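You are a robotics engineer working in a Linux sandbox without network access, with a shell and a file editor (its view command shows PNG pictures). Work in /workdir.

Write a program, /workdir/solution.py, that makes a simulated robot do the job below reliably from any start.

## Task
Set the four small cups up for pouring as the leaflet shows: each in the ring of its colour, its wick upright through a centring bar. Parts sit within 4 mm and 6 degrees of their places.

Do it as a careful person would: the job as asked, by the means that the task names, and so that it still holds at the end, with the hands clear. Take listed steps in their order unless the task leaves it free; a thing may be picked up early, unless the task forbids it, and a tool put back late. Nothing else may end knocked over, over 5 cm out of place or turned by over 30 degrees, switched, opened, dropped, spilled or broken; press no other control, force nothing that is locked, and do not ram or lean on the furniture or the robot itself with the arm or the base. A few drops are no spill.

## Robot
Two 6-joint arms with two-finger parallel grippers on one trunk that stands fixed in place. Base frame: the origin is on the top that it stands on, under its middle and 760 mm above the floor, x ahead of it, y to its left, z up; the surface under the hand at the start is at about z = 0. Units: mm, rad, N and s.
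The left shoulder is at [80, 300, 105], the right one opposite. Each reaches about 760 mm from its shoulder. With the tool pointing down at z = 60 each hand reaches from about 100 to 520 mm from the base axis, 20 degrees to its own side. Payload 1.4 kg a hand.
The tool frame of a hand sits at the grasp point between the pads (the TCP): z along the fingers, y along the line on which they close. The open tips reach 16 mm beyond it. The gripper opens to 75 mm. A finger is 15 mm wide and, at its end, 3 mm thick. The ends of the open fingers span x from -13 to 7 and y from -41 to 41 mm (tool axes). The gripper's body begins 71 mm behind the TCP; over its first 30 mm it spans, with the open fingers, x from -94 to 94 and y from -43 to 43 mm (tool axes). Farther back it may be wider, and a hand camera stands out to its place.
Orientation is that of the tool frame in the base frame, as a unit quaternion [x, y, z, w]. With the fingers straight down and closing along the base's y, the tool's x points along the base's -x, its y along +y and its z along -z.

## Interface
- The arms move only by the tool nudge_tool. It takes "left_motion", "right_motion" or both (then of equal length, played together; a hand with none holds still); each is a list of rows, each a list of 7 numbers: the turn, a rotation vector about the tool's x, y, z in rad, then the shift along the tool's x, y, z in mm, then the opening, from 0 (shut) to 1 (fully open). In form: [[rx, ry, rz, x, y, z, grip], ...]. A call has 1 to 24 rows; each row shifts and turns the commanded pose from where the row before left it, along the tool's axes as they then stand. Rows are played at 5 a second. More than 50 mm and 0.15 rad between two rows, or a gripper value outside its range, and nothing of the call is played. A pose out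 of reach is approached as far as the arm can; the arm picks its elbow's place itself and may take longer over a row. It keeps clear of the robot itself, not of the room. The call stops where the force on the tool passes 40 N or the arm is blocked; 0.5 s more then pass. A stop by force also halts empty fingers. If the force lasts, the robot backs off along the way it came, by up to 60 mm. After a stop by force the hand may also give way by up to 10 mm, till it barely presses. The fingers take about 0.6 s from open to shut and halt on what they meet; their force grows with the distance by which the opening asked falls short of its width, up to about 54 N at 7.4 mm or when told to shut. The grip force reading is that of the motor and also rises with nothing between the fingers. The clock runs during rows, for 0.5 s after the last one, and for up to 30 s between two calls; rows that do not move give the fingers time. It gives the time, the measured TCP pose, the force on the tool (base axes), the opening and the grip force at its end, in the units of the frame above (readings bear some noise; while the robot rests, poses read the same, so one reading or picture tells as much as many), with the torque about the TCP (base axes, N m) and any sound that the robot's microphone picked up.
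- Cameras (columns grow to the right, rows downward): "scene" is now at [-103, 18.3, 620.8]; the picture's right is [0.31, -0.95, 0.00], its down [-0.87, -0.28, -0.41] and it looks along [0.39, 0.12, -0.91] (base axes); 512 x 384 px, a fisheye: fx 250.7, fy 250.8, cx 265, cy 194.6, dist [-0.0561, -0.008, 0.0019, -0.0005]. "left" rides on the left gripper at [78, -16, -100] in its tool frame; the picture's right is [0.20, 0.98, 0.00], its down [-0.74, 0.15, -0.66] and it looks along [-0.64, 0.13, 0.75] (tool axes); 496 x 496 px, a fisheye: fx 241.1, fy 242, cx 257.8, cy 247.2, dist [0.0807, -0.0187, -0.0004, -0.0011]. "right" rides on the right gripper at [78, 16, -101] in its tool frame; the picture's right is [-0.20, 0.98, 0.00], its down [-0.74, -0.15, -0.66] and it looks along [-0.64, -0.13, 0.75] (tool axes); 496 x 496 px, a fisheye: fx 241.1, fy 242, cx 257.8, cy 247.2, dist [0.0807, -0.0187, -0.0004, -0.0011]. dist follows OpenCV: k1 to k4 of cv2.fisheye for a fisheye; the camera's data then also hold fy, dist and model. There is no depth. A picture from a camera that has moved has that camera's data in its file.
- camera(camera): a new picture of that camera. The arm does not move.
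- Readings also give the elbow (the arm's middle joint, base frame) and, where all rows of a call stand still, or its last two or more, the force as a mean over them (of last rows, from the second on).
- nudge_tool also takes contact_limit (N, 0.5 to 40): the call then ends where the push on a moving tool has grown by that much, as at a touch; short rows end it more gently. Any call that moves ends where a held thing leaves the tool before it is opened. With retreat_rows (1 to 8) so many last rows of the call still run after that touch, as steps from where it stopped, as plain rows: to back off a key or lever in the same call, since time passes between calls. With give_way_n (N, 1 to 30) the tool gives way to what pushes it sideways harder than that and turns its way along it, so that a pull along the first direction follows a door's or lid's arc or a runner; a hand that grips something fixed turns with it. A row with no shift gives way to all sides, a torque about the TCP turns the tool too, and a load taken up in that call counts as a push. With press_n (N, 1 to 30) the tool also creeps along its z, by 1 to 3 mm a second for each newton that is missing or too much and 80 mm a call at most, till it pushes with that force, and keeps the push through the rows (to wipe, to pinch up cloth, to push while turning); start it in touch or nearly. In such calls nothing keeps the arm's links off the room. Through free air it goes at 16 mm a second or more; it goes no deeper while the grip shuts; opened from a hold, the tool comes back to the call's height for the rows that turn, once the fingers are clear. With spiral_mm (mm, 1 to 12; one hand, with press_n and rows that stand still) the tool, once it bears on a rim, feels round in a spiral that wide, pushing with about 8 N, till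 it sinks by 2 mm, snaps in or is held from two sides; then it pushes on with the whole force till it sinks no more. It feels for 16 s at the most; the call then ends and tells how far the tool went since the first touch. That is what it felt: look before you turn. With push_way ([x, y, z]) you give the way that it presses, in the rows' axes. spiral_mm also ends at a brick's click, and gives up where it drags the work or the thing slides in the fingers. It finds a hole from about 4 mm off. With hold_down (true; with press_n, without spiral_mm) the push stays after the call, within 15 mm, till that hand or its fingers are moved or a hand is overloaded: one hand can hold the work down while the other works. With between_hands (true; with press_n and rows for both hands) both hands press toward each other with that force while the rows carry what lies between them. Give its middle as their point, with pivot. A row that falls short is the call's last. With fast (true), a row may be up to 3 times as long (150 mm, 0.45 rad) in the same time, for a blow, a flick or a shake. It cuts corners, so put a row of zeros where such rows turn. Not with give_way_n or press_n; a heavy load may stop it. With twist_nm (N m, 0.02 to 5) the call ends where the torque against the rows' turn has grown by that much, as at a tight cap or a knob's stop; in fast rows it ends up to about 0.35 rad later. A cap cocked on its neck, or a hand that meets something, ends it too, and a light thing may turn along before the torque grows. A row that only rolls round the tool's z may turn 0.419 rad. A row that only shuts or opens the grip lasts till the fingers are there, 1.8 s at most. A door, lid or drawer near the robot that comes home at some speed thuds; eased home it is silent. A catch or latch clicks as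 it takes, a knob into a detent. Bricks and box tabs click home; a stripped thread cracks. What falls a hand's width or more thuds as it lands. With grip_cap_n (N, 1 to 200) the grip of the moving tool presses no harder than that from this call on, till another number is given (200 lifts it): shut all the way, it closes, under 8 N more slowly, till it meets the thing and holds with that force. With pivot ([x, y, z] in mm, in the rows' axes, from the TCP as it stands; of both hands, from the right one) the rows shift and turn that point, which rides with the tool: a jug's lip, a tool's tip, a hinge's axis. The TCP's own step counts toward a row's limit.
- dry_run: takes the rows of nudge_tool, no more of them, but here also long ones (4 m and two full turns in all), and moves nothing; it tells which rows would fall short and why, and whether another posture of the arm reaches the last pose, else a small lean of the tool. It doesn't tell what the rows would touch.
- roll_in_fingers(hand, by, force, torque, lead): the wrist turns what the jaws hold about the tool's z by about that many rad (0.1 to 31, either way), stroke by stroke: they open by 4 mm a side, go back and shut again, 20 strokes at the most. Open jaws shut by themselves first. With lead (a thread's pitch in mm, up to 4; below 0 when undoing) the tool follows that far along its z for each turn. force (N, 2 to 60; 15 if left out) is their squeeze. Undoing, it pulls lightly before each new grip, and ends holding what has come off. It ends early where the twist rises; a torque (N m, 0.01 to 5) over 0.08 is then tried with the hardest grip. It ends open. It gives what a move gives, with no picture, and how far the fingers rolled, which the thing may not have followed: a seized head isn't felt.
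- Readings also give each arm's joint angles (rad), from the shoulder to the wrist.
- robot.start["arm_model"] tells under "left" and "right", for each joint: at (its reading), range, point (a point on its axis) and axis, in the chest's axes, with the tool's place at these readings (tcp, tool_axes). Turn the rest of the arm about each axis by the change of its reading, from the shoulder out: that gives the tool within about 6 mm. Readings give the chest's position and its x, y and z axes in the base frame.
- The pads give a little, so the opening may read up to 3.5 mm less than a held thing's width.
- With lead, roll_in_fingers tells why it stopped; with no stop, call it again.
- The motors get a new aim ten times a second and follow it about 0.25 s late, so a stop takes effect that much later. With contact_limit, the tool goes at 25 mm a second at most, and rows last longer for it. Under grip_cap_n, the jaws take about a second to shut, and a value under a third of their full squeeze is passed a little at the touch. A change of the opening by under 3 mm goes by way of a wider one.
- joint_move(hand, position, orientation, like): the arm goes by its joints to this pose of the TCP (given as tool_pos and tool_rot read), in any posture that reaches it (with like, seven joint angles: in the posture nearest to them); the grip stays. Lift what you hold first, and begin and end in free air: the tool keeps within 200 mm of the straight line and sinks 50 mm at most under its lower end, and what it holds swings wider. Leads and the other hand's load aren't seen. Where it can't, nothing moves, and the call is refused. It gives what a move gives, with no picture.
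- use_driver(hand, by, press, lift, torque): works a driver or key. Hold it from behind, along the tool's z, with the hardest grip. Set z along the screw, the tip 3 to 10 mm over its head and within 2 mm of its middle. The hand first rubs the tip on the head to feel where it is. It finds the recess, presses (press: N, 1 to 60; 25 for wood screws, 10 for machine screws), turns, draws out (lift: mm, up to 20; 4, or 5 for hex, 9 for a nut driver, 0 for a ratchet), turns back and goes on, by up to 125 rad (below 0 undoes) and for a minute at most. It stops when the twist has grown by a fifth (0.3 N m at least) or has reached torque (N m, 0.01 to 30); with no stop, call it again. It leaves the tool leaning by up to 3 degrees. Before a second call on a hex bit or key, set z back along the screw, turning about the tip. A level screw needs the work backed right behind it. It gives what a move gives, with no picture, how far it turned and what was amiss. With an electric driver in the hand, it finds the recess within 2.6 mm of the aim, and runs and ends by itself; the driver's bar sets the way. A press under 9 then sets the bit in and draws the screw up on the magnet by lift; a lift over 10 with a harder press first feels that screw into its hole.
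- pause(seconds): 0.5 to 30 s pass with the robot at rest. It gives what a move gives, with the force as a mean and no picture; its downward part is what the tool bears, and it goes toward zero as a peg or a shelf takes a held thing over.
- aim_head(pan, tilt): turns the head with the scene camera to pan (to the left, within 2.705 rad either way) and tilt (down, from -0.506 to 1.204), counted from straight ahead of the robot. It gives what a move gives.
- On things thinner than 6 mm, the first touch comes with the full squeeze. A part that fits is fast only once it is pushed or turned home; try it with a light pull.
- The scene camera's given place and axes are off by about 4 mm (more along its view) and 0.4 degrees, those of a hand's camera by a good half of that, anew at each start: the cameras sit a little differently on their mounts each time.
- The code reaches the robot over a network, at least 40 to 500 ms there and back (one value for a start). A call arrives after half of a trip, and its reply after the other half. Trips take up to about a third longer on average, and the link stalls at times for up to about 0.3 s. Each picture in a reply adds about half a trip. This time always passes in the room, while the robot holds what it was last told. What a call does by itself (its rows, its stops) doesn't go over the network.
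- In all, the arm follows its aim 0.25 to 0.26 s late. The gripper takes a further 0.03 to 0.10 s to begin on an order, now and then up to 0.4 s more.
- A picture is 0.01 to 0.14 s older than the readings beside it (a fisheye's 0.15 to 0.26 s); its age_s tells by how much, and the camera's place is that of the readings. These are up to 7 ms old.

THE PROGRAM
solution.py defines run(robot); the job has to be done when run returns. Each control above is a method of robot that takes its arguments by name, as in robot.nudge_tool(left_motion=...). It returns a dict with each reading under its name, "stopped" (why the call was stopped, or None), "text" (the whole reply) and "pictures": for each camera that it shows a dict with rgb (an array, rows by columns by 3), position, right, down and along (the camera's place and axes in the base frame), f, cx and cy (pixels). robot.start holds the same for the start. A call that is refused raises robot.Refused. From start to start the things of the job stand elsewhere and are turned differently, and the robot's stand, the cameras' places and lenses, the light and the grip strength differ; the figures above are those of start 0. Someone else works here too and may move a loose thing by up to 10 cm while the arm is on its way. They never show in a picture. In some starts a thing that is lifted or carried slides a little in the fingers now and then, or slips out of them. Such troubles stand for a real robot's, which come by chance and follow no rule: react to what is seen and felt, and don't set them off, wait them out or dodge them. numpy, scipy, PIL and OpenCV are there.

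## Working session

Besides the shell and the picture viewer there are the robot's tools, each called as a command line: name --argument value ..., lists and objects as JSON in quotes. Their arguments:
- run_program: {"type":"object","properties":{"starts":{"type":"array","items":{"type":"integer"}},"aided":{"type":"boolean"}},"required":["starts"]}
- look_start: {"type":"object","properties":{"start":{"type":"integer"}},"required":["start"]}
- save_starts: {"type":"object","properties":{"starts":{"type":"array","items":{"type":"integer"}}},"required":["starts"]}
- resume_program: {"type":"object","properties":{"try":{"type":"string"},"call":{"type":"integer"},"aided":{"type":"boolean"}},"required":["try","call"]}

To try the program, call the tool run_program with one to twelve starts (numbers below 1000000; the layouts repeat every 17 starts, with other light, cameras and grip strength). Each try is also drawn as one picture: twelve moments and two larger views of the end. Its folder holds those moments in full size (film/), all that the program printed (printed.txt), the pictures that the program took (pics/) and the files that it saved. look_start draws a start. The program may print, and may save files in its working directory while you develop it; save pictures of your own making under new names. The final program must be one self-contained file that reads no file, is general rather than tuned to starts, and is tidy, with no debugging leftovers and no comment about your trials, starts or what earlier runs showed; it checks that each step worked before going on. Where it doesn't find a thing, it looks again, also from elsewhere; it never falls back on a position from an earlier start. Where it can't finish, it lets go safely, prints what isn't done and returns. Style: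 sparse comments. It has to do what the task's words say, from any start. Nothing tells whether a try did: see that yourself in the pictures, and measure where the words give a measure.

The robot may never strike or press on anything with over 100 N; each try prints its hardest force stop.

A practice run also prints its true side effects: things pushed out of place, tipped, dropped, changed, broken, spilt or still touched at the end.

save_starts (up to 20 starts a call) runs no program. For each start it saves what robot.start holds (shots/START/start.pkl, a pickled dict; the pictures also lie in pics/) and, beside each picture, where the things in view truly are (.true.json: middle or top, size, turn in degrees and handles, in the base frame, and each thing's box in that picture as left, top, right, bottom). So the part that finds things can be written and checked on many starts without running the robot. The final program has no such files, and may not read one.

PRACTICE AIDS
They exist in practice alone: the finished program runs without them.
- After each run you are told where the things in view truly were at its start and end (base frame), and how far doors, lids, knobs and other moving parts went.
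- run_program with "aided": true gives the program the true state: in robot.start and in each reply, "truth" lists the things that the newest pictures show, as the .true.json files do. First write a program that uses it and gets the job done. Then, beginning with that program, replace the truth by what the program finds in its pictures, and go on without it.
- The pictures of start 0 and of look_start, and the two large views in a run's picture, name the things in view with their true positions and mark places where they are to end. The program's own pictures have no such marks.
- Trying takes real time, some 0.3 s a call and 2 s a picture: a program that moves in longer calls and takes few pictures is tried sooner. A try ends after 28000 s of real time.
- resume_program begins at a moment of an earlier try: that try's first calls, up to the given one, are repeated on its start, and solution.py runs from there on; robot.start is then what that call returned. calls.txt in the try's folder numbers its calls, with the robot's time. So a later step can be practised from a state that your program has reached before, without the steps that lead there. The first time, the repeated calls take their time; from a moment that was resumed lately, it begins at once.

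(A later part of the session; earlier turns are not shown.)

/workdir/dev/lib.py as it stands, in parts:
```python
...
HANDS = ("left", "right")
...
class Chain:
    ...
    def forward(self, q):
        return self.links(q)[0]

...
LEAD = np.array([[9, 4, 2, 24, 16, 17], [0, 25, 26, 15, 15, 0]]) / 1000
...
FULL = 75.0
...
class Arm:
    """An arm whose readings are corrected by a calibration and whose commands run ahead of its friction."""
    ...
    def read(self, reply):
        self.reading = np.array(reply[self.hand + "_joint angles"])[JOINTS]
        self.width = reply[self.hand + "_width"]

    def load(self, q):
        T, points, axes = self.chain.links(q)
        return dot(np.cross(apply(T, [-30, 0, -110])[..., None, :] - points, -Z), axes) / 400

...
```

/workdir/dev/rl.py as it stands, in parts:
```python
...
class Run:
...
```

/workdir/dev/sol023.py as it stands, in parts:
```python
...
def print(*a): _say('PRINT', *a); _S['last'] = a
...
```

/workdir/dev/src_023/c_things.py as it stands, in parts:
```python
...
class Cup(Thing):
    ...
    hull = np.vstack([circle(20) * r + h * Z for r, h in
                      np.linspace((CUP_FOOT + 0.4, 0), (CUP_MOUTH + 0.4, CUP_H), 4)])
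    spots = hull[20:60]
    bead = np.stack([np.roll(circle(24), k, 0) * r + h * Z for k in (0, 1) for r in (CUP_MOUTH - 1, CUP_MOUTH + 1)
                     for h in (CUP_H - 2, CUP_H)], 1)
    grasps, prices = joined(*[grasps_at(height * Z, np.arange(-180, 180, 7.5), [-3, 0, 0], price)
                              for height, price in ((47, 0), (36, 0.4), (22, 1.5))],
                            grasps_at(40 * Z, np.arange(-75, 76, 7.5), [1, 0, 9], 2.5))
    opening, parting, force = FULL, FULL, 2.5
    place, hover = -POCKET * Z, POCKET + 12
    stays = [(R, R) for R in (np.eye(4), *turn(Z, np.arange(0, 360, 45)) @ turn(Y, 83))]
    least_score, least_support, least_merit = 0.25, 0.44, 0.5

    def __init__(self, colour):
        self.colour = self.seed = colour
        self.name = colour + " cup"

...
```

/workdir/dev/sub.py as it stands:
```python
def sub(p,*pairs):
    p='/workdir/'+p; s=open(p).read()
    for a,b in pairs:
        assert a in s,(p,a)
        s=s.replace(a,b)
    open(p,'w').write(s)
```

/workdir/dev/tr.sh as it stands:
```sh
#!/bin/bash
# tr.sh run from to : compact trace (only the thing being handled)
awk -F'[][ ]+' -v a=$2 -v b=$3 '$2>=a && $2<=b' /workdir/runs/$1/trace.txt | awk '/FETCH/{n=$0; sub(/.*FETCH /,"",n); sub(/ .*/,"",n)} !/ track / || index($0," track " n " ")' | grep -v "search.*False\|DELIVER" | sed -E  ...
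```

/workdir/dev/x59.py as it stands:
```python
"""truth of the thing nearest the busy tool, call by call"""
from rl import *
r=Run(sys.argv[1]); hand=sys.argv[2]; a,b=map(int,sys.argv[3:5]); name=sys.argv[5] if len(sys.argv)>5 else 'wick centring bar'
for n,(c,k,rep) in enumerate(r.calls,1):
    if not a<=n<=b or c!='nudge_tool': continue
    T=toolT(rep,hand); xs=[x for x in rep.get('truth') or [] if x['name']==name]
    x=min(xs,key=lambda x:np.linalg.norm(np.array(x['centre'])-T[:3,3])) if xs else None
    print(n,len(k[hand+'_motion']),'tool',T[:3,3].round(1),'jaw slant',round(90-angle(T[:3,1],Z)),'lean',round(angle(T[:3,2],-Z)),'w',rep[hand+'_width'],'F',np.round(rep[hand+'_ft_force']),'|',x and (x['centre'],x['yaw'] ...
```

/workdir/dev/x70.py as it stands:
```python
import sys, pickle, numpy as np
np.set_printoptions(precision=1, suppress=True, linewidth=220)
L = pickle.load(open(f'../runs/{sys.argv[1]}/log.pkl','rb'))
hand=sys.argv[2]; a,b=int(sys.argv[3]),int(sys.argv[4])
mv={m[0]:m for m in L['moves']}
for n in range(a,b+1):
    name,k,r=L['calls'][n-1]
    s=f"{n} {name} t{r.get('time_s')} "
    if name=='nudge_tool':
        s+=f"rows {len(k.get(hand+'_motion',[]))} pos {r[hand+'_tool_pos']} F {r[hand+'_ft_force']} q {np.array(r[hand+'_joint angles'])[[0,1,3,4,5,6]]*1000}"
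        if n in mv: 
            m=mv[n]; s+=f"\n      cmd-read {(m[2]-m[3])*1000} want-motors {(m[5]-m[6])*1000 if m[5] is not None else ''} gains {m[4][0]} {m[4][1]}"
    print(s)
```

```bash
cd /workdir/dev; python - <<'EOF'
from sub import sub
sub('src/c_things.py',('FULL, FULL, 2.5','FULL, FULL, 1.8'))
EOF
./tr.sh 023_start198 436 470 200; ./tr.sh 023_start203 335 352 200; python - <<'EOF'
from rl import *
for run,n in (('023_start198',452),('023_start203',345)):
    r=Run(run); print([l for l in r.calls[n-1][2]['text'].split('\n') if 'reach' in l])
EOF
```

```text
[436 822] aimed [-0.5 0.5 -0.1]
[438 825] grip 19 w 24.4 f 0.1
[440 828] grip 75 w 74.5 f 0.1
[441 828] jig True sup 0.64 seen 0.57 at [246.1 127.7 27.9] tilt 1 yaw -77 | err [-0.9 8.7 -0.1] tt 0
[441 828] judge bar2 True blue 1 in jig [0.3 -0.6 1.2] sup 0.89 seen 0.74
[441 828] => ring blue in jig [47.3 46.5 42.1]
[441 828] FETCH bar3 -> pink left c1.9 [84. -129.3 19.1] lean 15 j6 90 j7 1 m0.02 at [83.3 -119.5 5.8] tilt 0 yaw 94 | err [9.3 -2.5 -0.2] tt 0
[447 848] level 1.2 sup 0.74 seen 0.63
[447 848] track bar3 True sup 0.65 seen 1.00 at [86.2 -120.8 8.4] tilt 0 yaw 96 | err [12.2 -3.8 2.4] tt 0
[449 850] level 2.5 sup 0.76 seen 0.49
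[449 850] track bar3 True sup 0.64 seen 1.00 at [84.4 -119.8 9.4] tilt 1 yaw 95 | err [10.4 -2.8 3.4] tt 0
[449 850] approached left c2.2 [85.2 -129.6 22.8] lean 16 j6 91 j7 2 m0.01
[451 854] aimed [-0.2 0.5 1.7]
[452 855] !! TEXT left hand out of reach, approached as far as the arm can: row 5 (row 5: the arm would meet the robot's body; short by 6.0 mm and 0.0 rad)
[452 855] PRINT the left arm fell short
[452 855] RECOVER <run_path>.Setback: the left arm fell short
[454 858] FETCH bar3 -> pink right c3.6 [83.3 -109.2 22.3] lean 10 j6 88 j7 1 m0.02 at [84.4 -119.8 9.4] tilt 1 yaw 95 | err [10.4 -2.8 3.4] tt 0
[460 878] level 0.9 sup 0.82 seen 0.71
[460 878] track bar3 True sup 0.63 seen 1.00 at [85. -113.1 6.9] tilt 170 yaw 96 | err [11. 3.9 0.9] tt 0
[460 878] PRINT the hand finds no way in
[460 878] RECOVER <run_path>.Setback: the hand finds no way in
[461 889] PRINT no way to take the bar
[461 889] RECOVER <run_path>.Setback: no way to take the bar
[462 901] EXPLORE ['bar3']
[464 904] level -2.3 sup 0.83 seen 0.77
[464 904] search bar3 True at [85.2 -118.3 5.3] tilt 0 yaw 95 | err [11.2 -1.3 -0.7] tt 0
[464 904] FETCH bar3 -> pink left c3.9 [86.1 -128.2 18.5] lean 15 j6 90 j7 2 m0.02 at [85.2 -118.3 5.3] tilt 0 yaw 95 | err [11.2 -1.3 -0.7] tt 0
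[470 923] level 2.2 sup 0.78 seen 0.61
[470 923] track bar3 True sup 0.67 seen 1.00 at [84.2 -122.1 9.2] tilt 1 yaw 95 | err [10.2 -5.1 3.2] tt 0
[336 752] grip 75 w 74.6 f 0.0
[337 752] jig True sup 0.72 seen 0.64 at [230. -17.3 27.5] tilt 1 yaw -79 | err [4. 0.7 -0.5] tt 0
[337 752] judge wick3 False None 1 in jig [0. 0. -0.] sup 0.72 seen 0.64
[339 756] jig True sup 0.64 seen 0.54 at [228.7 -17.8 26.8] tilt 0 yaw -79 | err [2.7 0.2 -1.2] tt 0
[339 756] judge wick3 True blue 2 in jig [-0.8 0.7 0.9] sup 0.51 seen 0.92
[339 756] => ring blue in jig [45.9 47.3 -13.1]
[339 756] FETCH bar0 -> green left c8.3 [180.9 -227.8 24.3] lean 37 j6 76 j7 -55 m0.07 at [174.1 -247.3 11.5] tilt 12 yaw 63 | err [4.1 1.7 0.5] tt 20
[345 787] !! TEXT left hand out of reach, approached as far as the arm can: row 4 (row 4: the arm would meet the other arm; short by 5.0 mm and 0.017 rad)
[345 787] PRINT the left arm fell short
[345 787] RECOVER <run_path>.Setback: the left arm fell short
[347 792] FETCH bar0 -> green left c9.9 [183. -229. 24.6] lean 34 j6 65 j7 -46 m0.10 at [174.1 -247.3 11.5] tilt 12 yaw 63 | err [4.1 1.7 0.5] tt 20
[349 803] level 1.5 sup 0.67 seen 0.49
[349 803] track bar0 True sup 0.62 seen 1.00 at [171.2 -251.7 15.8] tilt 17 yaw 66 | err [1.2 -2.7 4.8] tt 20
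[351 805] level 3.3 sup 0.70 seen 0.46
[351 805] track bar0 True sup 0.68 seen 1.00 at [170.8 -248.7 15.9] tilt 19 yaw 66 | err [0.8 0.3 4.9] tt 20
[351 805] approached left c12.6 [177.3 -230.9 30.8] lean 36 j6 68 j7 -46 m0.03
[352 808] aimed [0.4 -1.1 0. ]
["left hand out of reach, approached as far as the arm can: row 5 (row 5: the arm would meet the robot's body; short by 6.0 mm and 0.0 rad)"]
['left hand out of reach, approached as far as the arm can: row 4 (row 4: the arm would meet the other arm; short by 5.0 mm and 0.017 rad)']
```

```bash
cd /workdir/dev; ./tr.sh 023_start190 176 262 200 | grep -v "level\|aimed"
```

```text
[178 368] approached right c0.7 [295. -176.6 88.6] lean 25 j6 91 j7 1 m0.58
[181 377] grip 0 w 2.0 f 14.2
[183 378] feel sup 0.67 0.67 w 2.0 seat [32. -1.2 70.9] z [-41.3 0.7 -91.1] at [296.7 -175.5 82.8] tilt 1 yaw 27 | err [2.7 2.5 -0.2] tt 0
[185 383] feel sup 0.78 0.77 w 2.0 seat [32. -0.7 70.9] z [-40.7 0.3 -91.4] at [222.7 165.9 175.4] tilt 7 yaw 74 | err [-4.3 3.9 -0.6] tt 6
[185 383] jig True sup 0.72 seen 0.53 at [269.8 121.4 26.4] tilt 1 yaw -90 | err [-4.2 4.4 -1.6] tt 0
[187 385] feel sup 0.73 0.71 w 2.0 seat [31.8 -0.6 71.7] z [-39.6 0.2 -91.8] at [223.2 165.4 120.4] tilt 1 yaw 75 | err [-5.8 3.4 -1.6] tt 1
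[187 385] jig True sup 0.67 seen 0.59 at [270.3 122.3 26.9] tilt 1 yaw -90 | err [-3.7 5.3 -1.1] tt 0
[187 385] approached right c0.4 [223. 169.5 91.8] lean 24 j6 88 j7 -4 m0.49 final=True
[195 401] PRINT the wick has met something on its way down
[195 401] RECOVER <run_path>.Setback: the wick has met something on its way down
[197 403] feel sup 0.64 0.63 w 2.0 seat [31.6 -0.7 71.8] z [-39.1 0.3 -92. ] at [226.7 175.7 92.6] tilt 3 yaw 75 | err [-3.3 2.7 -1.4] tt 0
[199 411] feel sup 0.61 0.61 w 2.0 seat [30.7 -1.2 72.1] z [-40.8 0.6 -91.3] at [295. -62.5 131.6] tilt 0 yaw 45 | err [2. 3.5 -2.4] tt 1
[201 414] feel sup 0.70 0.69 w 2.0 seat [31.7 -1. 71.6] z [-41.1 0.2 -91.2] at [292.3 -65.5 79.8] tilt 0 yaw 45 | err [1.3 2.5 -1.2] tt 1
[201 414] approached right c3.2 [291.8 -66.1 86.1] lean 24 j6 90 j7 0 m0.75
[205 421] grip 6 w 20.5 f 0.0
[207 426] grip 75 w 75.0 f 0.0
[208 426] => ring None in jig [187.1 24. -17.2]
[210 428] jig True sup 0.65 seen 0.67 at [268.2 123.2 27.5] tilt 1 yaw -90 | err [-5.8 6.2 -0.5] tt 0
[210 428] judge green cup True green 1 in jig [0.8 0.3 0.3] sup 0.75 seen 1.00
[210 428] FETCH wick1 -> green left c0.4 [294. -64.9 88.1] lean 10 j6 89 j7 -3 m0.28 at [293.6 -64.5 49.6] tilt 0 yaw -0 | err [2.6 4.5 -2.4] tt 0
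[217 451] track wick1 True sup 0.73 seen 1.00 at [293. -67.2 52.3] tilt 1 yaw 0 | err [2. 1.8 0.3] tt 0
[219 454] track wick1 True sup 0.73 seen 1.00 at [292.7 -67.6 54. ] tilt 1 yaw 0 | err [1.7 1.4 2. ] tt 0
[219 454] approached left c0.4 [293.3 -67.8 92.5] lean 10 j6 89 j7 -2 m0.27
[224 464] grip 0 w 2.1 f 13.9
[226 466] feel sup 0.75 0.75 w 2.1 seat [16.2 0.3 85.7] z [-16.7 0.2 -98.6] at [292.7 -66.5 85.7] tilt 1 yaw -60 | err [2.7 2.5 -0.3] tt 0
[228 470] feel sup 0.54 0.55 0.24 0.20 0.22 0.24 0.53 0.27 0.20 0.22 0.10 0.34 0.34 0.44 0.31 0.32 0.33 0.37 0.56 0.31 0.26 0.26 0.16 w 2.1 seat [16.9 -0. 84.2] z [-17.4 0.1 -98.5] at [215.1 175.7 179
[228 470] jig True sup 0.63 seen 0.59 at [271.5 122.1 29.3] tilt 0 yaw -91 | err [-2.5 5.1 1.3] tt 0
[230 472] feel sup 0.63 0.54 w 2.1 seat [17.7 0.2 83.6] z [-16.2 0.6 -98.7] at [223.8 171.8 128.3] tilt 0 yaw -46 | err [-3.2 4.8 -0.7] tt 1
[230 472] jig True sup 0.66 seen 0.59 at [271.1 122.1 28.9] tilt 1 yaw -91 | err [-2.9 5.1 0.9] tt 0
[230 472] approached left c0.1 [227.2 165.8 100.8] lean 9 j6 90 j7 -6 m0.42 final=True
[235 482] grip 6 w 20.0 f 0.0
[237 486] grip 75 w 74.9 f 0.0
[238 486] jig True sup 0.62 seen 0.64 at [271.2 120.9 29.3] tilt 0 yaw -91 | err [-2.8 3.9 1.3] tt 0
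[238 486] judge wick1 False None 1 in jig [0. 0. 0.] sup 0.62 seen 0.64
[240 491] jig True sup 0.64 seen 0.62 at [271.2 120.1 28.8] tilt 1 yaw -91 | err [-2.8 3.1 0.8] tt 0
[240 491] track wick1 True sup 0.44 seen 0.94 at [224.2 169.1 58.7] tilt 1 yaw -91 | err [-3.8 3.1 1.7] tt 0
[240 491] judge wick1 True green 2 in jig [-1.9 -0.7 0.3] sup 0.44 seen 0.94
[240 491] => ring green in jig [-47.9 -47.3 -13.7]
[240 491] FETCH wick0 -> orange right c1.5 [354. -176.2 92.2] lean 30 j6 88 j7 -5 m0.84 at [356. -175.8 54.1] tilt 1 yaw 58 | err [4. 0.2 2.1] tt 0
[245 507] track wick0 True sup 0.72 seen 1.00 at [355.6 -173.4 50.7] tilt 0 yaw 58 | err [3.6 2.6 -1.3] tt 0
[247 511] track wick0 True sup 0.70 seen 1.00 at [357.7 -174.2 50.8] tilt 0 yaw 58 | err [5.7 1.8 -1.2] tt 0
[247 511] approached right c1.5 [355.7 -175. 89. ] lean 30 j6 87 j7 -5 m0.86
[250 518] grip 0 w 2.3 f 11.3
[252 520] feel sup 0.69 0.69 w 2.1 seat [41.2 -0.6 68.9] z [-50.5 -0.2 -86.3] at [357.2 -175.8 81.7] tilt 0 yaw 29 | err [3.2 2.2 -0.3] tt 0
[254 525] feel sup 0.77 0.67 w 2.1 seat [41.3 -0.7 68.9] z [-50. 0.1 -86.6] at [318. 159.2 178. ] tilt 8 yaw 59 | err [-4. 3.2 -1. ] tt 8
[254 525] jig True sup 0.78 seen 0.28 at [272.2 120.4 26.3] tilt 1 yaw -90 | err [-1.8 3.4 -1.7] tt 0
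[256 527] feel sup 0.74 0.76 w 2.1 seat [40.6 -0.9 69.9] z [-51.4 0.3 -85.8] at [321.9 167.8 125.2] tilt 1 yaw 60 | err [-3.1 5.8 -0.8] tt 2
[256 527] jig True sup 0.66 seen 0.34 at [271.9 121.8 26.7] tilt 1 yaw -90 | err [-2.1 4.8 -1.3] tt 0
[256 527] approached right c1.1 [317.9 166.9 94.5] lean 32 j6 90 j7 2 m0.61 final=True
```

```bash
cd /workdir/dev; timeout 100 python x59.py 023_start190 right 186 200 'short waxed wick'; timeout 100 python x70.py 023_start190 right 186 197; ./tr.sh 023_start190 187 196 200;  ./tr.sh 023_start186 350 385 200 | grep -v level; timeout 100 python x59.py 023_start186 right 354 368
```

```text
186 5 tool [226.2 160.2 157.6] jaw slant 1 lean 23 w 2.0 F [-0. -2. -0.] | ([229.0, 162.0, 122.0], -40.0, 1)
188 7 tool [226.  162.6 163.1] jaw slant 2 lean 23 w 2.0 F [-2. -7. -4.] | ([229.0, 165.0, 128.0], -41.0, 1)
189 3 tool [227.1 162.9 163.2] jaw slant 1 lean 24 w 2.0 F [3. 4. 0.] | ([229.0, 165.0, 126.0], -40.0, 1)
190 3 tool [227.  165.4 167.2] jaw slant 1 lean 24 w 2.0 F [-0. -1. -2.] | ([229.0, 168.0, 131.0], -40.0, 0)
191 3 tool [228.3 163.6 165.4] jaw slant 1 lean 24 w 2.0 F [3. 7. 3.] | ([228.0, 167.0, 129.0], -40.0, 1)
192 3 tool [225.4 164.4 160.3] jaw slant 1 lean 24 w 2.0 F [-1. -2. -2.] | ([228.0, 167.0, 123.0], -40.0, 1)
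193 3 tool [227.  163.1 163.2] jaw slant 2 lean 24 w 2.0 F [-4. -7. -4.] | ([227.0, 166.0, 128.0], -40.0, 1)
194 24 tool [229.5 169.1 108.6] jaw slant 1 lean 25 w 2.0 F [3. 8. 2.] | ([230.0, 172.0, 72.0], -40.0, 0)
195 4 tool [229.8 169.3 101.1] jaw slant 1 lean 25 w 2.0 F [3. 8. 1.] | ([230.0, 172.0, 64.0], -40.0, 0)
196 8 tool [229.7 169.4 129.5] jaw slant 1 lean 25 w 2.0 F [-3. -8. -3.] | ([230.0, 173.0, 94.0], -40.0, 0)
198 20 tool [293.6 -67.7 168.4] jaw slant 2 lean 24 w 2.0 F [2. 4. 2.] | ([293.0, -66.0, 134.0], -70.0, 1)
200 7 tool [291.1 -70.4 115.6] jaw slant 2 lean 24 w 2.0 F [1. 3. 2.] | ([291.0, -69.0, 81.0], -70.0, 1)
186 nudge_tool t385.2 rows 5 pos [226.2, 160.2, 157.6] F [-0.5, -2.0, -0.3] q [1215.  775.  620. 1344. 1534.  -35.]
      cmd-read [  3.1  28.3  -6.   23.   14.5 -12. ] want-motors [ -2.3  -0.2 -16.8   0.5  -9.6   4.3] gains [-0.9 -1.1 -1.2 -0.8 -1.2 -1. ] [0.6 0.9 0.1 1.  1.3 1.2]
187 camera tNone 
188 nudge_tool t387.5 rows 7 pos [226.0, 162.6, 163.1] F [-2.2, -6.8, -4.3] q [1213.  824.  506. 1407. 1525.  -23.]
      cmd-read [  4.9  24.2 -15.1  13.3 -13.5  14.5] want-motors [  3.4  -4.5   8.7 -10.1   3.7  -3.4] gains [-0.9 -1.1 -1.  -0.8 -1.  -1. ] [0.6 0.8 0.1 0.7 1.3 1.1]
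189 nudge_tool t388.8 rows 3 pos [227.1, 162.9, 163.2] F [2.9, 4.4, 0.1] q [1213.  820.  515. 1400. 1531.  -31.]
      cmd-read [  7.  -38.1   1.3 -24.4  20.  -14.6] want-motors [ 4.  -2.3 -0.2 -5.8  1.8 -1.1] gains [-0.9 -1.2 -1.  -0.9 -1.  -1. ] [0.8 0.8 0.1 0.7 1.3 1.1]
190 nudge_tool t390.0 rows 3 pos [227.0, 165.4, 167.2] F [-0.1, -1.4, -1.9] q [1218.  819.  503. 1395. 1538.  -31.]
      cmd-read [  4.1 -38.3  12.6 -22.6  13.9  -8.4] want-motors [-1.9 -1.3 11.8 -0.7 -5.9  0.1] gains [-0.9 -1.2 -1.  -0.9 -1.  -1. ] [0.7 0.8 0.1 0.7 1.1 1.1]
191 nudge_tool t391.2 rows 3 pos [228.3, 163.6, 165.4] F [2.8, 7.1, 2.6] q [1211.  817.  513. 1395. 1531.  -31.]
      cmd-read [ -4.  -37.1   3.2 -13.4 -17.5  -8.3] want-motors [ 2.7  0.7  1.8 -0.1 -2.7  0.1] gains [-0.7 -1.2 -1.  -0.9 -1.1 -1. ] [0.7 0.8 0.1 0.7 1.1 1.1]
192 nudge_tool t392.6 rows 3 pos [225.4, 164.4, 160.3] F [-0.6, -1.6, -2.3] q [1218.  815.  536. 1382. 1531.  -31.]
      cmd-read [  3.1 -19.3 -18.8  -0.4 -19.   -8.2] want-motors [ -2.2   3.2 -21.3  13.9  -2.9   0.1] gains [-0.7 -1.2 -1.  -0.9 -1.2 -1. ] [ 0.6  0.8 -0.5  0.7  1.1  1.1]
193 nudge_tool t393.8 rows 3 pos [227.0, 163.1, 163.2] F [-3.5, -7.0, -4.1] q [1213.  819.  515. 1398. 1525.  -31.]
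      cmd-read [ -4.5  26.7 -19.3  16.7 -14.6  -8.1] want-motors [ 0.5  0.6 -0.3 -0.9  3.6  0.2] gains [-0.7 -1.2 -1.  -0.9 -1.1 -1. ] [ 0.6  0.8 -0.5  0.7  1.1  1.1]
194 nudge_tool t399.2 rows 24 pos [229.5, 169.1, 108.6] F [2.7, 8.0, 2.1] q [1213.  689.  976. 1042. 1532.  -31.]
195 nudge_tool t400.6 rows 4 pos [229.8, 169.3, 101.1] F [2.6, 7.8, 1.4] q [1213.  682. 1018. 1004. 1532.  -31.]
      cmd-read [ -1.8 -41.8  21.1 -27.3  16.6  -7.8] want-motors [ 1.3 -4.5 31.4 -5.4  0.4  0.3] gains [-0.7 -1.3 -1.  -1.1 -1.1 -1. ] [0.6 0.8 0.3 0.7 1.2 1.1]
196 nudge_tool t402.8 rows 8 pos [229.7, 169.4, 129.5] F [-3.1, -7.7, -3.1] q [1213.  717.  845. 1145. 1532.  -31.]
      cmd-read [ -1.7  24.8 -21.2  21.7   9.1  -7.8] want-motors [ 0.1 -1.9 -0.6  4.9 -0.9 -0. ] gains [-0.7 -1.3 -1.  -1.1 -1.1 -1. ] [0.6 0.8 0.3 0.8 1.2 1.1]
197 camera tNone 
[187 385] feel sup 0.73 0.71 w 2.0 seat [31.8 -0.6 71.7] z [-39.6 0.2 -91.8] at [223.2 165.4 120.4] tilt 1 yaw 75 | err [-5.8 3.4 -1.6] tt 1
[187 385] jig True sup 0.67 seen 0.59 at [270.3 122.3 26.9] tilt 1 yaw -90 | err [-3.7 5.3 -1.1] tt 0
[187 385] approached right c0.4 [223. 169.5 91.8] lean 24 j6 88 j7 -4 m0.49 final=True
[193 394] aimed [-0.7 -0.1 0.2]
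[195 401] PRINT the wick has met something on its way down
[195 401] RECOVER <run_path>.Setback: the wick has met something on its way down
[350 890] feel sup 0.72 0.72 w 2.1 seat [7.9 -0.2 79.5] z [-6.7 -0. -99.8] at [279.9 -59. 174.9] tilt 12 yaw 56 | err [2.9 1. -1.1] tt 11
[350 890] jig True sup 0.67 seen 0.66 at [229.5 -16.2 28.5] tilt 1 yaw -79 | err [3.5 1.8 0.5] tt 0
[352 892] feel sup 0.70 0.70 w 2.1 seat [8.2 -0.2 79.4] z [-7. 0.2 -99.8] at [282.6 -53.6 125.8] tilt 1 yaw 56 | err [0.6 1.4 -2.2] tt 1
[352 892] jig True sup 0.66 seen 0.68 at [227. -16.9 28. ] tilt 1 yaw -79 | err [1. 1.1 -0. ] tt 0
[352 892] approached right c0.2 [284. -52.6 93. ] lean 5 j6 89 j7 -8 m0.31 final=True
[355 897] aimed [-0.5 -0.4 1.5]
[357 902] aimed [-0.1 -1. 0.6]
[358 904] grip 6 w 20.2 f 0.0
[360 908] grip 75 w 74.6 f 0.2
[361 908] jig True sup 0.66 seen 0.65 at [227.5 -17.4 28.5] tilt 1 yaw -79 | err [1.5 0.6 0.5] tt 0
[361 908] judge wick0 False None 1 in jig [-0. 0. 0.] sup 0.66 seen 0.65
[363 913] jig True sup 0.59 seen 0.67 at [226.6 -16.6 28.5] tilt 0 yaw -79 | err [0.6 1.4 0.5] tt 0
[363 913] judge wick0 True blue 2 in jig [0.8 -1.1 0.8] sup 0.58 seen 0.94
[363 913] => ring blue in jig [47.4 46.2 -13.2]
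[363 913] FETCH bar3 -> green left c8.6 [178.8 -229.4 20.2] lean 34 j6 77 j7 -54 m-0.01 at [172.2 -248.4 6.5] tilt 11 yaw -116 | err [2.2 0.6 -4.5] tt 20
[369 942] track bar3 True sup 0.59 seen 1.00 at [170.6 -250.7 11. ] tilt 12 yaw -114 | err [0.6 -1.7 -0. ] tt 20
[371 945] track bar3 True sup 0.57 seen 1.00 at [171.3 -245.8 12.7] tilt 18 yaw -114 | err [1.3 3.2 1.7] tt 20
[373 948] track bar3 True sup 0.54 seen 1.00 at [171.5 -248.9 12.5] tilt 19 yaw -114 | err [1.5 0.1 1.5] tt 20
[373 948] approached left c10.9 [177.7 -231. 27.6] lean 32 j6 73 j7 -45 m0.02
[376 954] aimed [-0.9 -0.9 0.9]
[377 956] aimed [-1. 0.2 -0.5]
[378 960] grip 0 w 15.9 f 15.5
[380 962] feel sup 0.54 0.49 0.55 0.56 0.54 0.56 0.16 0.23 0.25 0.12 0.49 0.55 0.60 0.39 0.18 0.19 0.50 0.49 0.51 0.29 0.30 0.17 0.57 0.72 0.72 0.50 0.19 0.22 w 15.9 seat [-0.7 0.1 23.5] z [-72.6 0.6 
[382 967] feel sup 0.58 0.17 0.59 0.65 0.58 0.64 0.52 w 15.8 seat [1.5 -0. 20.3] z [-72.8 2.1 -68.5] at [173.9 24.3 168.5] tilt 0 yaw -81 | err [1.9 11.3 -1.5] tt 6
[382 967] jig True sup 0.58 seen 0.63 at [228.9 -14.7 29.3] tilt 0 yaw -79 | err [2.9 3.3 1.3] tt 0
[384 970] feel sup 0.65 0.15 0.61 0.64 0.62 0.65 0.57 w 15.8 seat [1.3 -0.1 20.5] z [-72.9 1.2 -68.5] at [172.8 24.5 112.6] tilt 1 yaw -78 | err [-1.2 10.5 -2.4] tt 6
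[384 970] jig True sup 0.53 seen 0.54 at [225.9 -15.2 27.9] tilt 0 yaw -79 | err [-0.1 2.8 -0.1] tt 0
[384 970] approached left c1.6 [167.8 35.7 83.7] lean 47 j6 80 j7 -11 m0.34 final=True
354 3 tool [285.6 -51.7 165.8] jaw slant -1 lean 6 w 2.1 F [4. 4. 2.] | ([399.0, -243.0, 15.0], 52.0, 0)
355 3 tool [283.  -54.2 166.3] jaw slant 0 lean 6 w 2.1 F [4. 4. 3.] | ([399.0, -243.0, 15.0], 52.0, 0)
356 17 tool [284.9 -53.9  93.4] jaw slant 0 lean 4 w 2.1 F [1. 1. 2.] | ([399.0, -243.0, 15.0], 52.0, 0)
357 3 tool [285.3 -52.   94.5] jaw slant 0 lean 4 w 2.1 F [-3. -4. -2.] | ([399.0, -243.0, 15.0], 52.0, 0)
358 6 tool [285.2 -51.6  94.6] jaw slant 0 lean 5 w 20.2 F [-4. -3. -1.] | ([399.0, -243.0, 15.0], 52.0, 0)
359 10 tool [285.3 -51.8 155.7] jaw slant 0 lean 5 w 20.2 F [-3. -4. -3.] | ([399.0, -243.0, 15.0], 52.0, 0)
360 1 tool [285.  -52.2 155.6] jaw slant 0 lean 4 w 74.6 F [-4. -4. -4.] | ([399.0, -243.0, 15.0], 52.0, 0)
362 17 tool [201.5 -15.7 158.5] jaw slant 10 lean 31 w 74.6 F [1. 4. 3.] | ([170.0, -249.0, 11.0], -114.0, 20)
364 24 tool [  78.8 -549.   217.4] jaw slant -1 lean 20 w 74.6 F [ 0.  0. -3.] | ([170.0, -249.0, 11.0], -114.0, 20)Traceback (most recent call last):
  File "/workdir/dev/x59.py", line 8, in <module>
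    print(n,len(k[hand+'_motion']),'tool',T[:3,3].round(1),'jaw slant',round(90-angle(T[:3,1],Z)),'lean',round(angle(T[:3,2],-Z)),'w',rep[hand+'_width'],'F',np.round(rep[hand+'_ft_force']),'|',x and (x['centre'],x['yaw'],x['tilt']))
                ~^^^^^^^^^^^^^^^^
KeyError: 'right_motion'
```

```bash
cd /workdir/dev; cat x70.py x71.py; cat wrap.py
```

```text
import sys, pickle, numpy as np
np.set_printoptions(precision=1, suppress=True, linewidth=220)
L = pickle.load(open(f'../runs/{sys.argv[1]}/log.pkl','rb'))
hand=sys.argv[2]; a,b=int(sys.argv[3]),int(sys.argv[4])
mv={m[0]:m for m in L['moves']}
for n in range(a,b+1):
    name,k,r=L['calls'][n-1]
    s=f"{n} {name} t{r.get('time_s')} "
    if name=='nudge_tool':
        s+=f"rows {len(k.get(hand+'_motion',[]))} pos {r[hand+'_tool_pos']} F {r[hand+'_ft_force']} q {np.array(r[hand+'_joint angles'])[[0,1,3,4,5,6]]*1000}"
        if n in mv: 
            m=mv[n]; s+=f"\n      cmd-read {(m[2]-m[3])*1000} want-motors {(m[5]-m[6])*1000 if m[5] is not None else ''} gains {m[4][0]} {m[4][1]}"
    print(s)
import sys, pickle, glob, numpy as np
np.set_printoptions(precision=0, suppress=True, linewidth=220)
for d in sorted(glob.glob('../runs/'+sys.argv[1])):
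    L = pickle.load(open(d+'/log.pkl','rb'))
    for hand in ('left','right'):
        M=[m for m in L['moves'] if m[1]==hand and m[5] is not None]
        if not M: continue
        e=np.array([(m[2]-m[3])*1000 for m in M]); w=np.array([(m[5]-m[6])*1000 for m in M])
        print(d[8:],hand,len(M),'p3',np.percentile(e,3,axis=0),'p97',np.percentile(e,97,axis=0),'miss p90',np.percentile(abs(w),90,axis=0))
# ================= development logging only
import pickle as _pk, time as _tm, traceback as _tb
CHEAT = False; MAXCALLS = 900
np.set_printoptions(precision=1, suppress=True, linewidth=200)
_L = dict(calls=[], looks=[], fits=[]); _S = dict(n=0, t=0, job=None, truth=None); _TR = []
_NAMES = {'small casting cup': Cup, 'short waxed wick': Wick, 'wick centring bar': Bar}
def _say(*a): _TR.append(f"[{_S['n']:3d} {_S['t']:5.0f}] " + ' '.join(map(str, a)))
def _strip(r):
    r = dict(r); r['pictures'] = {k: {a: b for a, b in p.items() if a != 'rgb'} for k, p in (r.get('pictures') or {}).items()}
    return r
class _Spy:
    def __init__(s, robot): s.r = robot; s.start = robot.start; s.Refused = robot.Refused
    def __getattr__(s, name):
        f = getattr(s.r, name)
        def call(**k):
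            if _S['n'] > MAXCALLS: raise RuntimeError('dev call limit')
            reply = f(**k); _S['n'] += 1; _S['t'] = reply.get('time_s', _S['t']) or 0
            if name == 'camera': _S['truth'] = reply.get('truth')
            _L['calls'].append((name, k, _strip(reply)))
            if reply.get('stopped'): _say('!! STOPPED', reply['stopped'])
            for line in reply.get('text', '').split('\n'):
                if any(w in line.lower() for w in ('sound', 'short', 'heard', 'thud')) and 'waxed' not in line: _say('!! TEXT', line[:200])
            return reply
        return call
def _tag(t):
    w = _S['job'].world
    return t.name if isinstance(t, (Cup, Jig)) else t.name + str([x for x in (w.wicks, w.bars, w.boards, [t]) if t in x][0].index(t))
def _vs(t, T=None):
    T = t.T if T is None else T
    if T is None: return ''
    c = apply(T, t.middle); s = f'at {c} tilt {angle(T[:3, 2], Z):.0f} yaw {heading(T[:3, 0]):.0f}'
    tr = [x for x in _S['truth'] or [] if _NAMES.get(x['name']) is type(t) or (isinstance(t, Jig) and x['name'] == 'pouring jig')]
    if tr:
        x = min(tr, key=lambda x: np.linalg.norm(np.array(x['centre']) - c))
        s += f" | err {c - x['centre'] - (14 * Z if isinstance(t, Jig) else 0)} true tilt {x.get('tilt')} yaw {x.get('yaw')}"
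    return s
def _snap():
    j = _S['job']; w = j.world
    return dict(floor=w.floor, jig=w.jig.T, boards=[b.T for b in w.boards], loose=[(t.T, t.sure, t.ring) for t in w.loose],
                held=w.loose.index(w.held) if w.held else None, seat=j.seat, taken=j.taken)
def _hook(cls, name, before=None, after=None):
    f = getattr(cls, name)
    def g(*a, **k):
        if before: before(*a, **k)
        r = f(*a, **k)
        if after: after(r, *a, **k)
        return r
    setattr(cls, name, g)
_fe = fit_edges
def fit_edges(*a, **k):
    r = _S['fit'] = _fe(*a, **k); _S.setdefault('all', []).append(r); return r
def _last(): f = _S.get('fit'); return f'sup {f.support:.2f} seen {f.seen:.2f}' if f else ''
def _desc(p):
    if p.cost == np.inf: return 'no plan'
    q, m = p.arm.solve(p.tool)
    return f"{p.arm.hand} c{p.cost:.1f} {p.tool[:3, 3]} lean {angle(p.tool[:3, 2], -Z):.0f} j6 {np.degrees(q[4]):.0f} j7 {np.degrees(q[5]):.0f} m{m:.2f} final={p.final}"
_search = World.search
def _cheat(s, t, view, near, radius):
    if isinstance(t, Cup) or not _S['truth']: return _search(s, t, view, near, radius)
    for x in sorted([x for x in _S['truth'] if _NAMES.get(x['name']) is type(t)], key=lambda x: np.linalg.norm(x['centre'] - near)):
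        c = np.array(x['centre'], float)
        if np.linalg.norm(c - view.eye) > 420 or any(o.sure and type(o) is type(t) and np.linalg.norm(o.centre - c) < 14 for o in s.known(t)): continue
        Ts = [shift(c) @ turn(Z, x['yaw']) @ turn(a, x['tilt']) @ shift(-t.middle) for a in ((X, -X, Y, -Y) if x['tilt'] > 2 else (X,))]
        t.T = Ts[0]; v = s.toward(t, view)
        f = max([s.refine(t, [v], s.nudged(t, [v], T)) for T in Ts], key=lambda f: f.support)
        t.T, t.sure = (f.T if np.linalg.norm(apply(f.T, t.middle) - c) < 14 else Ts[0]), True
        return True
    return False
if CHEAT: World.search = _cheat
_hook(Job, '__init__', after=lambda r, s, *a: _S.update(job=s))
_hook(Arm, 'look', after=lambda r, s: _L['looks'].append(dict(n=_S['n'], hand=s.hand, tool=s.tool, mount=s.mount, width=s.width, errors=s.errors, reading=s.reading, command=s.command, truth=_S['truth'], **_snap())))
_hook(Job, 'overview', after=lambda r, s: _L['looks'].append(dict(n=_S['n'], hand='scene', T=r.T, joints=[a.joints for a in s.arms], truth=_S['truth'], **_snap())))
_hook(World, 'refine', after=lambda r, *a: _S.update(fit=max(r, _S.get('best') or r, key=lambda f: f.support), best=max(r, _S.get('best') or r, key=lambda f: f.support)))
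_hook(World, 'track', before=lambda *a, **k: _S.update(best=None), after=lambda r, s, t, v, *a, **k: _say('   track', _tag(t), bool(r), _last(), _vs(t)))
_hook(World, 'search', after=lambda r, s, t, *a: _say('   search', _tag(t), r, _vs(t) if r else ''))
_hook(World, 'level', after=lambda r, s, *a: _say('   level', f'{s.floor:.1f}', _last()))
_hook(World, 'track_jig', after=lambda r, s, v: _say('   jig', r, _last(), _vs(s.jig)))
_hook(Job, 'feel', before=lambda *a: _S.update(all=[]), after=lambda r, s, arm, v: _say('   feel', 'sup', *[f'{f.support:.2f}' for f in _S['all']], f'w {arm.width:.1f} seat {s.seat[:3, 3]} z {s.seat[:3, 2] * 100}', _vs(s.world.held, arm.tool @ s.seat)))
_hook(Job, 'fetch', before=lambda s, pl, p: _say('FETCH', _tag(pl.thing), '->', pl.ring, _desc(p), _vs(pl.thing)))
_hook(Job, 'deliver', before=lambda s: _say('DELIVER'), after=lambda r, s: _say('  => ring', s.planner.thing.ring, 'in jig', apply(inv(s.world.jig.T), s.planner.thing.T[:3, 3])))
_hook(World, 'judge', after=lambda r, s, t, ring, v: _say('   judge', _tag(t), r, t.ring, len(v), 'in jig', apply(inv(s.place(t, ring)), t.centre) - t.middle, _last()))
_hook(Job, 'approach', after=lambda p, *a: _say('  approached', _desc(p)))
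_hook(Job, 'explore', before=lambda s, w, *a: _say('EXPLORE', [_tag(t) for t in w if not t.sure]) if not all(t.sure for t in w) else 0)
_hook(Job, 'recover', before=lambda s, *a: _say('RECOVER', _tb.format_exc().strip().split('\n')[-1]))
_hook(Job, 'calibrate', after=lambda r, s: _say('CALIBRATED', _vs(s.world.jig), '\n', *[a.errors * 1000 for a in s.arms]))
_hook(Arm, 'move', after=lambda r, s, *a, **k: _L.setdefault('moves', []).append((_S['n'], s.hand, s.command, s.reading, s.gains.copy(), s.motors_for(np.atleast_2d([l for l in a if len(l[0])][-1][0])[-1]) if any(len(l[0]) for l in a) else None, s.motors)))
_hook(Arm, 'aim', after=lambda r, s, T, p, *a, **k: _say('   aimed', s.miss(T, p)))
_hook(Arm, 'grip', after=lambda r, s, *a, **k: _say('   grip', round(a[0]), f'w {s.width:.1f}', 'f', _L['calls'][-1][2].get(s.hand + '_gripper_force')))
_run = run; _print = print
def print(*a): _say('PRINT', *a); _S['last'] = a
def run(robot):
    t0 = _tm.process_time()
    try: _run(_Spy(robot))
    except BaseException: _print(_tb.format_exc()[-(30 if _S['n'] > MAXCALLS else 900):])
    _print(*_S.get('last', ''))
    _say('END cpu', _tm.process_time() - t0)
    _L['start'] = _strip(robot.start); _L['end'] = _snap(); _L['clutter'] = np.uint8(_S['job'].world.clutter / 15)
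    _pk.dump(_L, open('log.pkl', 'wb')); open('trace.txt', 'w').write('\n'.join(_TR) + '\n')
```

```bash
cd /workdir/dev; cat > x83.py <<'EOF'
"""how well do different learning rules predict the lag at the end of a move?"""
from rl import *
np.set_printoptions(precision=1,suppress=True,linewidth=200)
D=[]
for d in sorted(glob.glob('/workdir/runs/02[13]*')):
    L=pickle.load(open(d+'/log.pkl','rb')); R=type('R',(),dict(start=L['start']))
    for hand in HANDS:
        arm=Arm(R,hand); M=[m for m in L['moves'] if m[1]==hand and m[5] is not None]; seq=[]
        for a,b in zip(M,M[1:]):
            n,_,cmd,rd,g,want,mot=b
            fr=LEAD[0]+LEAD[1]*np.abs(arm.load(want)); lead=cmd-want
            k=L['calls'][n-1][1]; rows=len(k[hand+'_motion'])+(24 if n-a[0]>1 and L['calls'][n-2][0]=='nudge_tool' and len(L['calls'][n-2][1].get(hand+'_motion',[]))==24 else 0)
            ch=np.abs(g-a[4])>1e-9   # which direction was learned
            seq.append((rows,ch,(cmd-mot)/fr,fr,want-a[6],want,want-mot))
        D.append((arm,seq))
def test(rs,rl,restore):
    E={0:[],1:[]}
    for arm,seq in D:
        g=np.array([-np.ones(6),np.ones(6)]); gl=g.copy()
        for rows,ch,felt,fr,dq,want,miss in seq:
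            long=rows>4
            if long and restore: g=gl.copy()
            err=((g-felt)*ch).sum(0)*fr
            T=arm.chain.forward(np.array([want,want+err])); E[int(long)].append(np.linalg.norm(T[0,:3,3]-T[1,:3,3]))
            g=g+(rl if long else rs)*(np.clip(felt,-1.9,1.9)-g)*ch
            if long: gl=g.copy()
    return [np.percentile(E[k],[50,90,99]) for k in (0,1)]
for a in ((.55,.55,0),(.55,.55,1),(.55,.3,1),(.3,.3,1),(.3,.3,0),(.2,.4,0),(.1,.3,0),(0,.3,0),(0,.15,0),(.3,.15,1)): print(a,*test(*a))
EOF
timeout 500 python x83.py
```

```text
(0.55, 0.55, 0) [ 1.8  4.1 10.3] [ 2.2  5.3 14.7]
(0.55, 0.55, 1) [ 1.8  4.3 10.1] [ 2.2  5.3 14.4]
(0.55, 0.3, 1) [ 1.8  4.2 10.2] [ 2.1  4.8 13.2]
(0.3, 0.3, 1) [ 1.9  4.3 10.2] [ 2.1  4.8 13.2]
(0.3, 0.3, 0) [ 1.8  4.2 10.2] [ 2.1  5.  13.9]
(0.2, 0.4, 0) [ 1.9  4.4 10.2] [ 2.1  5.  13.8]
(0.1, 0.3, 0) [ 2.   4.8 11. ] [ 2.   4.8 13.3]
(0, 0.3, 0) [ 2.1  5.3 12.5] [ 2.1  4.8 13.2]
(0, 0.15, 0) [ 2.1  5.5 13. ] [ 2.   4.8 13. ]
(0.3, 0.15, 1) [ 1.9  4.4 10.3] [ 2.   4.8 13. ]
```

```bash
cd /workdir/dev; python - <<'EOF'
s=open('x83.py').read()
s=s.replace("def test(rs,rl,restore):","S=np.array([[-1],[1]])\ndef test(rs,rl,restore,lo=-1.9,hi=1.9):").replace("np.clip(felt,-1.9,1.9)","S*np.clip(S*felt,lo,hi)")
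s=s[:s.index("for a in ((.55")]+"for a in ((.55,.55,0),(.4,.4,0),(.4,.4,0,0),(.4,.4,0,.3,1.6),(.55,.55,0,0),(.55,.55,0,0.3,1.6),(.5,.25,1,0),(.5,.25,0,0)): print(a,*test(*a))\n"
open('x83.py','w').write(s)
EOF
timeout 500 python x83.py
```

```text
(0.55, 0.55, 0) [ 1.8  4.1 10.3] [ 2.2  5.3 14.7]
(0.4, 0.4, 0) [ 1.8  4.  10.2] [ 2.1  5.1 13.9]
(0.4, 0.4, 0, 0) [ 1.8  4.1 10.4] [ 2.1  5.2 14. ]
(0.4, 0.4, 0, 0.3, 1.6) [ 1.8  4.5 11.2] [ 2.1  5.1 14.4]
(0.55, 0.55, 0, 0) [ 1.8  4.1 10.3] [ 2.2  5.3 14.6]
(0.55, 0.55, 0, 0.3, 1.6) [ 1.8  4.5 11.3] [ 2.2  5.3 14.5]
(0.5, 0.25, 1, 0) [ 1.8  4.2 10.3] [ 2.   4.9 13.5]
(0.5, 0.25, 0, 0) [ 1.8  4.2 10.7] [ 2.2  5.2 14. ]
```

```bash
cd /workdir/dev; cat ev.py; timeout 200 python ev.py '023*'; grep -h "PRINT" ../runs/023*/trace.txt | sed 's/.*PRINT//' | sort | uniq -c | sort -rn
```

```text
"""ev.py run [from to]: one line of events per run"""
import sys,re,glob
for d in sorted(glob.glob('/workdir/runs/'+sys.argv[1]),key=lambda s:int(s.split('start')[-1])):
    a,b=map(int,sys.argv[2:4]) if len(sys.argv)>2 else (0,9999); o=[]
    for l in open(d+'/trace.txt'):
        m=re.match(r'\[ *(\d+) +\d+\] *(.*)',l)
        if not m or not a<=int(m[1])<=b: continue
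        n,t=m[1],m[2]
        if t.startswith('FETCH'):
            x=re.match(r'FETCH (.*?) -> (\w+) (\w)\w+ c([\d.]+)',t); o.append(f"{n}:{x[1].replace(' cup','').replace('wick','w').replace('bar','b')[:3]}>{x[2][:1]}{x[3].upper()}"+(f'({x[4]})' if float(x[4])>2.5 else ''))
        elif t.startswith('=> ring'): o.append('ok' if 'None' not in t else '--')
        elif t.startswith('PRINT'): o.append('{'+re.sub('the | cup|stopped in row \\d+ \\(\\w+ hand\\): |; the comm.*','',t[6:])[:38].replace('is not where it was','LOST')+'}')
        elif t.startswith('!! TEXT'): o.append('<'+t[8:50]+'>')
    r=[]
    for x in o:
        if r and r[-1][0]==x: r[-1][1]+=1
        else: r.append([x,1])
    print(d.split('/')[-1][4:],' '.join(x+(f'x{k}' if k>1 else '') for x,k in r))
start184 52:pin>pL(4.6) ok 79:blu>bL {blue LOST} 85:blu>bL ok 112:gre>gL(6.2) -- 136:gre>gL(2.8) ok 159:ora>oL ok 179:w0>gR ok 208:w2>oR ok 238:w1>pR ok 265:w3>bR ok 294:b0>gL ok 324:b1>oR ok 362:b3>pR ok 388:b2>bR(2.7) ok {alls, wicks and bars are in place}
start186 54:pin>pL ok 80:blu>bL(10.4) {hand finds no way in} 83:gre>gL ok 105:ora>oL(5.9) -- 133:ora>oL ok {no way to take blue} 167:blu>bL(12.5) {hand finds no way in} {no way to take blue} 179:blu>bL(14.0) {left arm stopped: held thing left tool} {blue has left fingers} 201:blu>bL(7.4) -- 223:blu>bR ok 250:w1>gR ok 281:w2>oR ok 309:w3>pR ok 333:w0>bR ok 363:b3>gL(8.6) {bar has met something on its way down} -- 427:w1>gR ok 459:b3>gL ok 490:b0>oR ok 522:b2>pR(3.4) ok 554:b1>bR(4.5) ok {alls, wicks and bars are in place}
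start187 46:pin>pL(7.7) -- 72:pin>pL(2.8) {jig LOST} ok 100:gre>gL ok 121:b2>NL(6.1) -- 144:ora>oL ok {no way to take bar} 168:blu>bL ok 192:w0>gR ok 221:w3>oR ok 250:w1>pR ok 280:w2>bR ok 309:b2>gL ok 337:b0>oL ok 361:b3>pR ok 390:b1>bR ok {alls, wicks and bars are in place}
start190 53:pin>pL ok 79:blu>bL(6.8) -- 101:blu>bL(2.6) ok 127:gre>gL ok 153:ora>oL ok 171:w1>gR {wick has met something on its way down} -- 210:w1>gL ok 240:w0>oR ok 271:w3>pR ok 292:w2>bR ok 322:b3>gL ok 357:b0>oR ok 390:b1>pR ok 422:b2>bR ok {alls, wicks and bars are in place}
start193 48:pin>pL ok 73:blu>bR(6.0) -- 98:blu>bR ok 120:gre>gL ok 147:ora>oL {orange LOST} 152:ora>oL ok 174:w1>gR ok 204:w0>oR ok 232:w2>pR ok 258:w3>bR ok 290:b0>gR ok 321:b1>pR -- 365:b1>NR(7.4) -- 395:b1>pR ok 424:b3>oR(10.8) {bar LOST} 435:b2>oR ok 465:b3>bR ok {alls, wicks and bars are in place}
start195 53:pin>pL ok 72:blu>bL <heard: crack> ok 98:gre>gL ok 119:ora>oL ok 140:w1>oR ok 171:w2>gR ok 201:w0>pR ok 234:w3>bR -- 269:b1>gL ok 301:b0>oR ok 355:b3>bL -- 404:b3>NL(6.0) -- 433:b3>pL ok 474:b2>bR(3.8) ok {alls, wicks and bars are in place}
start198 60:pin>pL(4.2) ok 94:blu>bL ok 115:gre>gL(5.9) -- 139:gre>gL(2.6) ok 165:ora>oL ok 184:w3>gR ok 211:w0>oR -- 254:w0>oL ok 288:w1>pR ok 318:w2>bR ok 354:b1>oL ok 387:b0>gL ok 413:b2>bR ok 441:b3>pL <left hand out of reach, approached as far > {left arm fell short} 454:b3>pR(3.6) {hand finds no way in} {no way to take bar} 464:b3>pL(3.9) ok {alls, wicks and bars are in place}
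start203 45:pin>pL ok 69:blu>bL(10.6) {hand finds no way in} 72:gre>gL ok 95:ora>oL(5.9) -- 115:ora>oL ok {no way to take blue} 144:blu>bL(13.8) {no free way for left arm} 148:blu>bL(15.3) {left arm stopped: arm was blocked (for} -- 197:blu>bR(3.1) ok 230:w0>gR ok 255:w1>oR ok 284:w2>pR ok 308:w3>bR ok 339:b0>gL(8.3) <left hand out of reach, approached as far > {left arm fell short} 347:b0>gL(9.9) ok 379:b2>oR ok 413:b3>pR ok {no way to take bar} 454:b1>bR ok {alls, wicks and bars are in place}
      8  all cups, wicks and bars are in place
      4  the hand finds no way in
      3  no way to take the blue cup
      3  no way to take the bar
      2  the left arm fell short
      1  the wick has met something on its way down
      1  the orange cup is not where it was
      1  the left arm stopped: stopped in row 24 (left hand): the held thing left the tool; the commanded pose is now the measured one
      1  the left arm stopped: stopped in row 1 (left hand): the arm was blocked (forearm on something outside); the commanded pose is now the measured one
      1  the jig is not where it was
      1  the blue cup is not where it was
      1  the blue cup has left the fingers
      1  the bar is not where it was
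      1  the bar has met something on its way down
      1  no free way for the left arm
```

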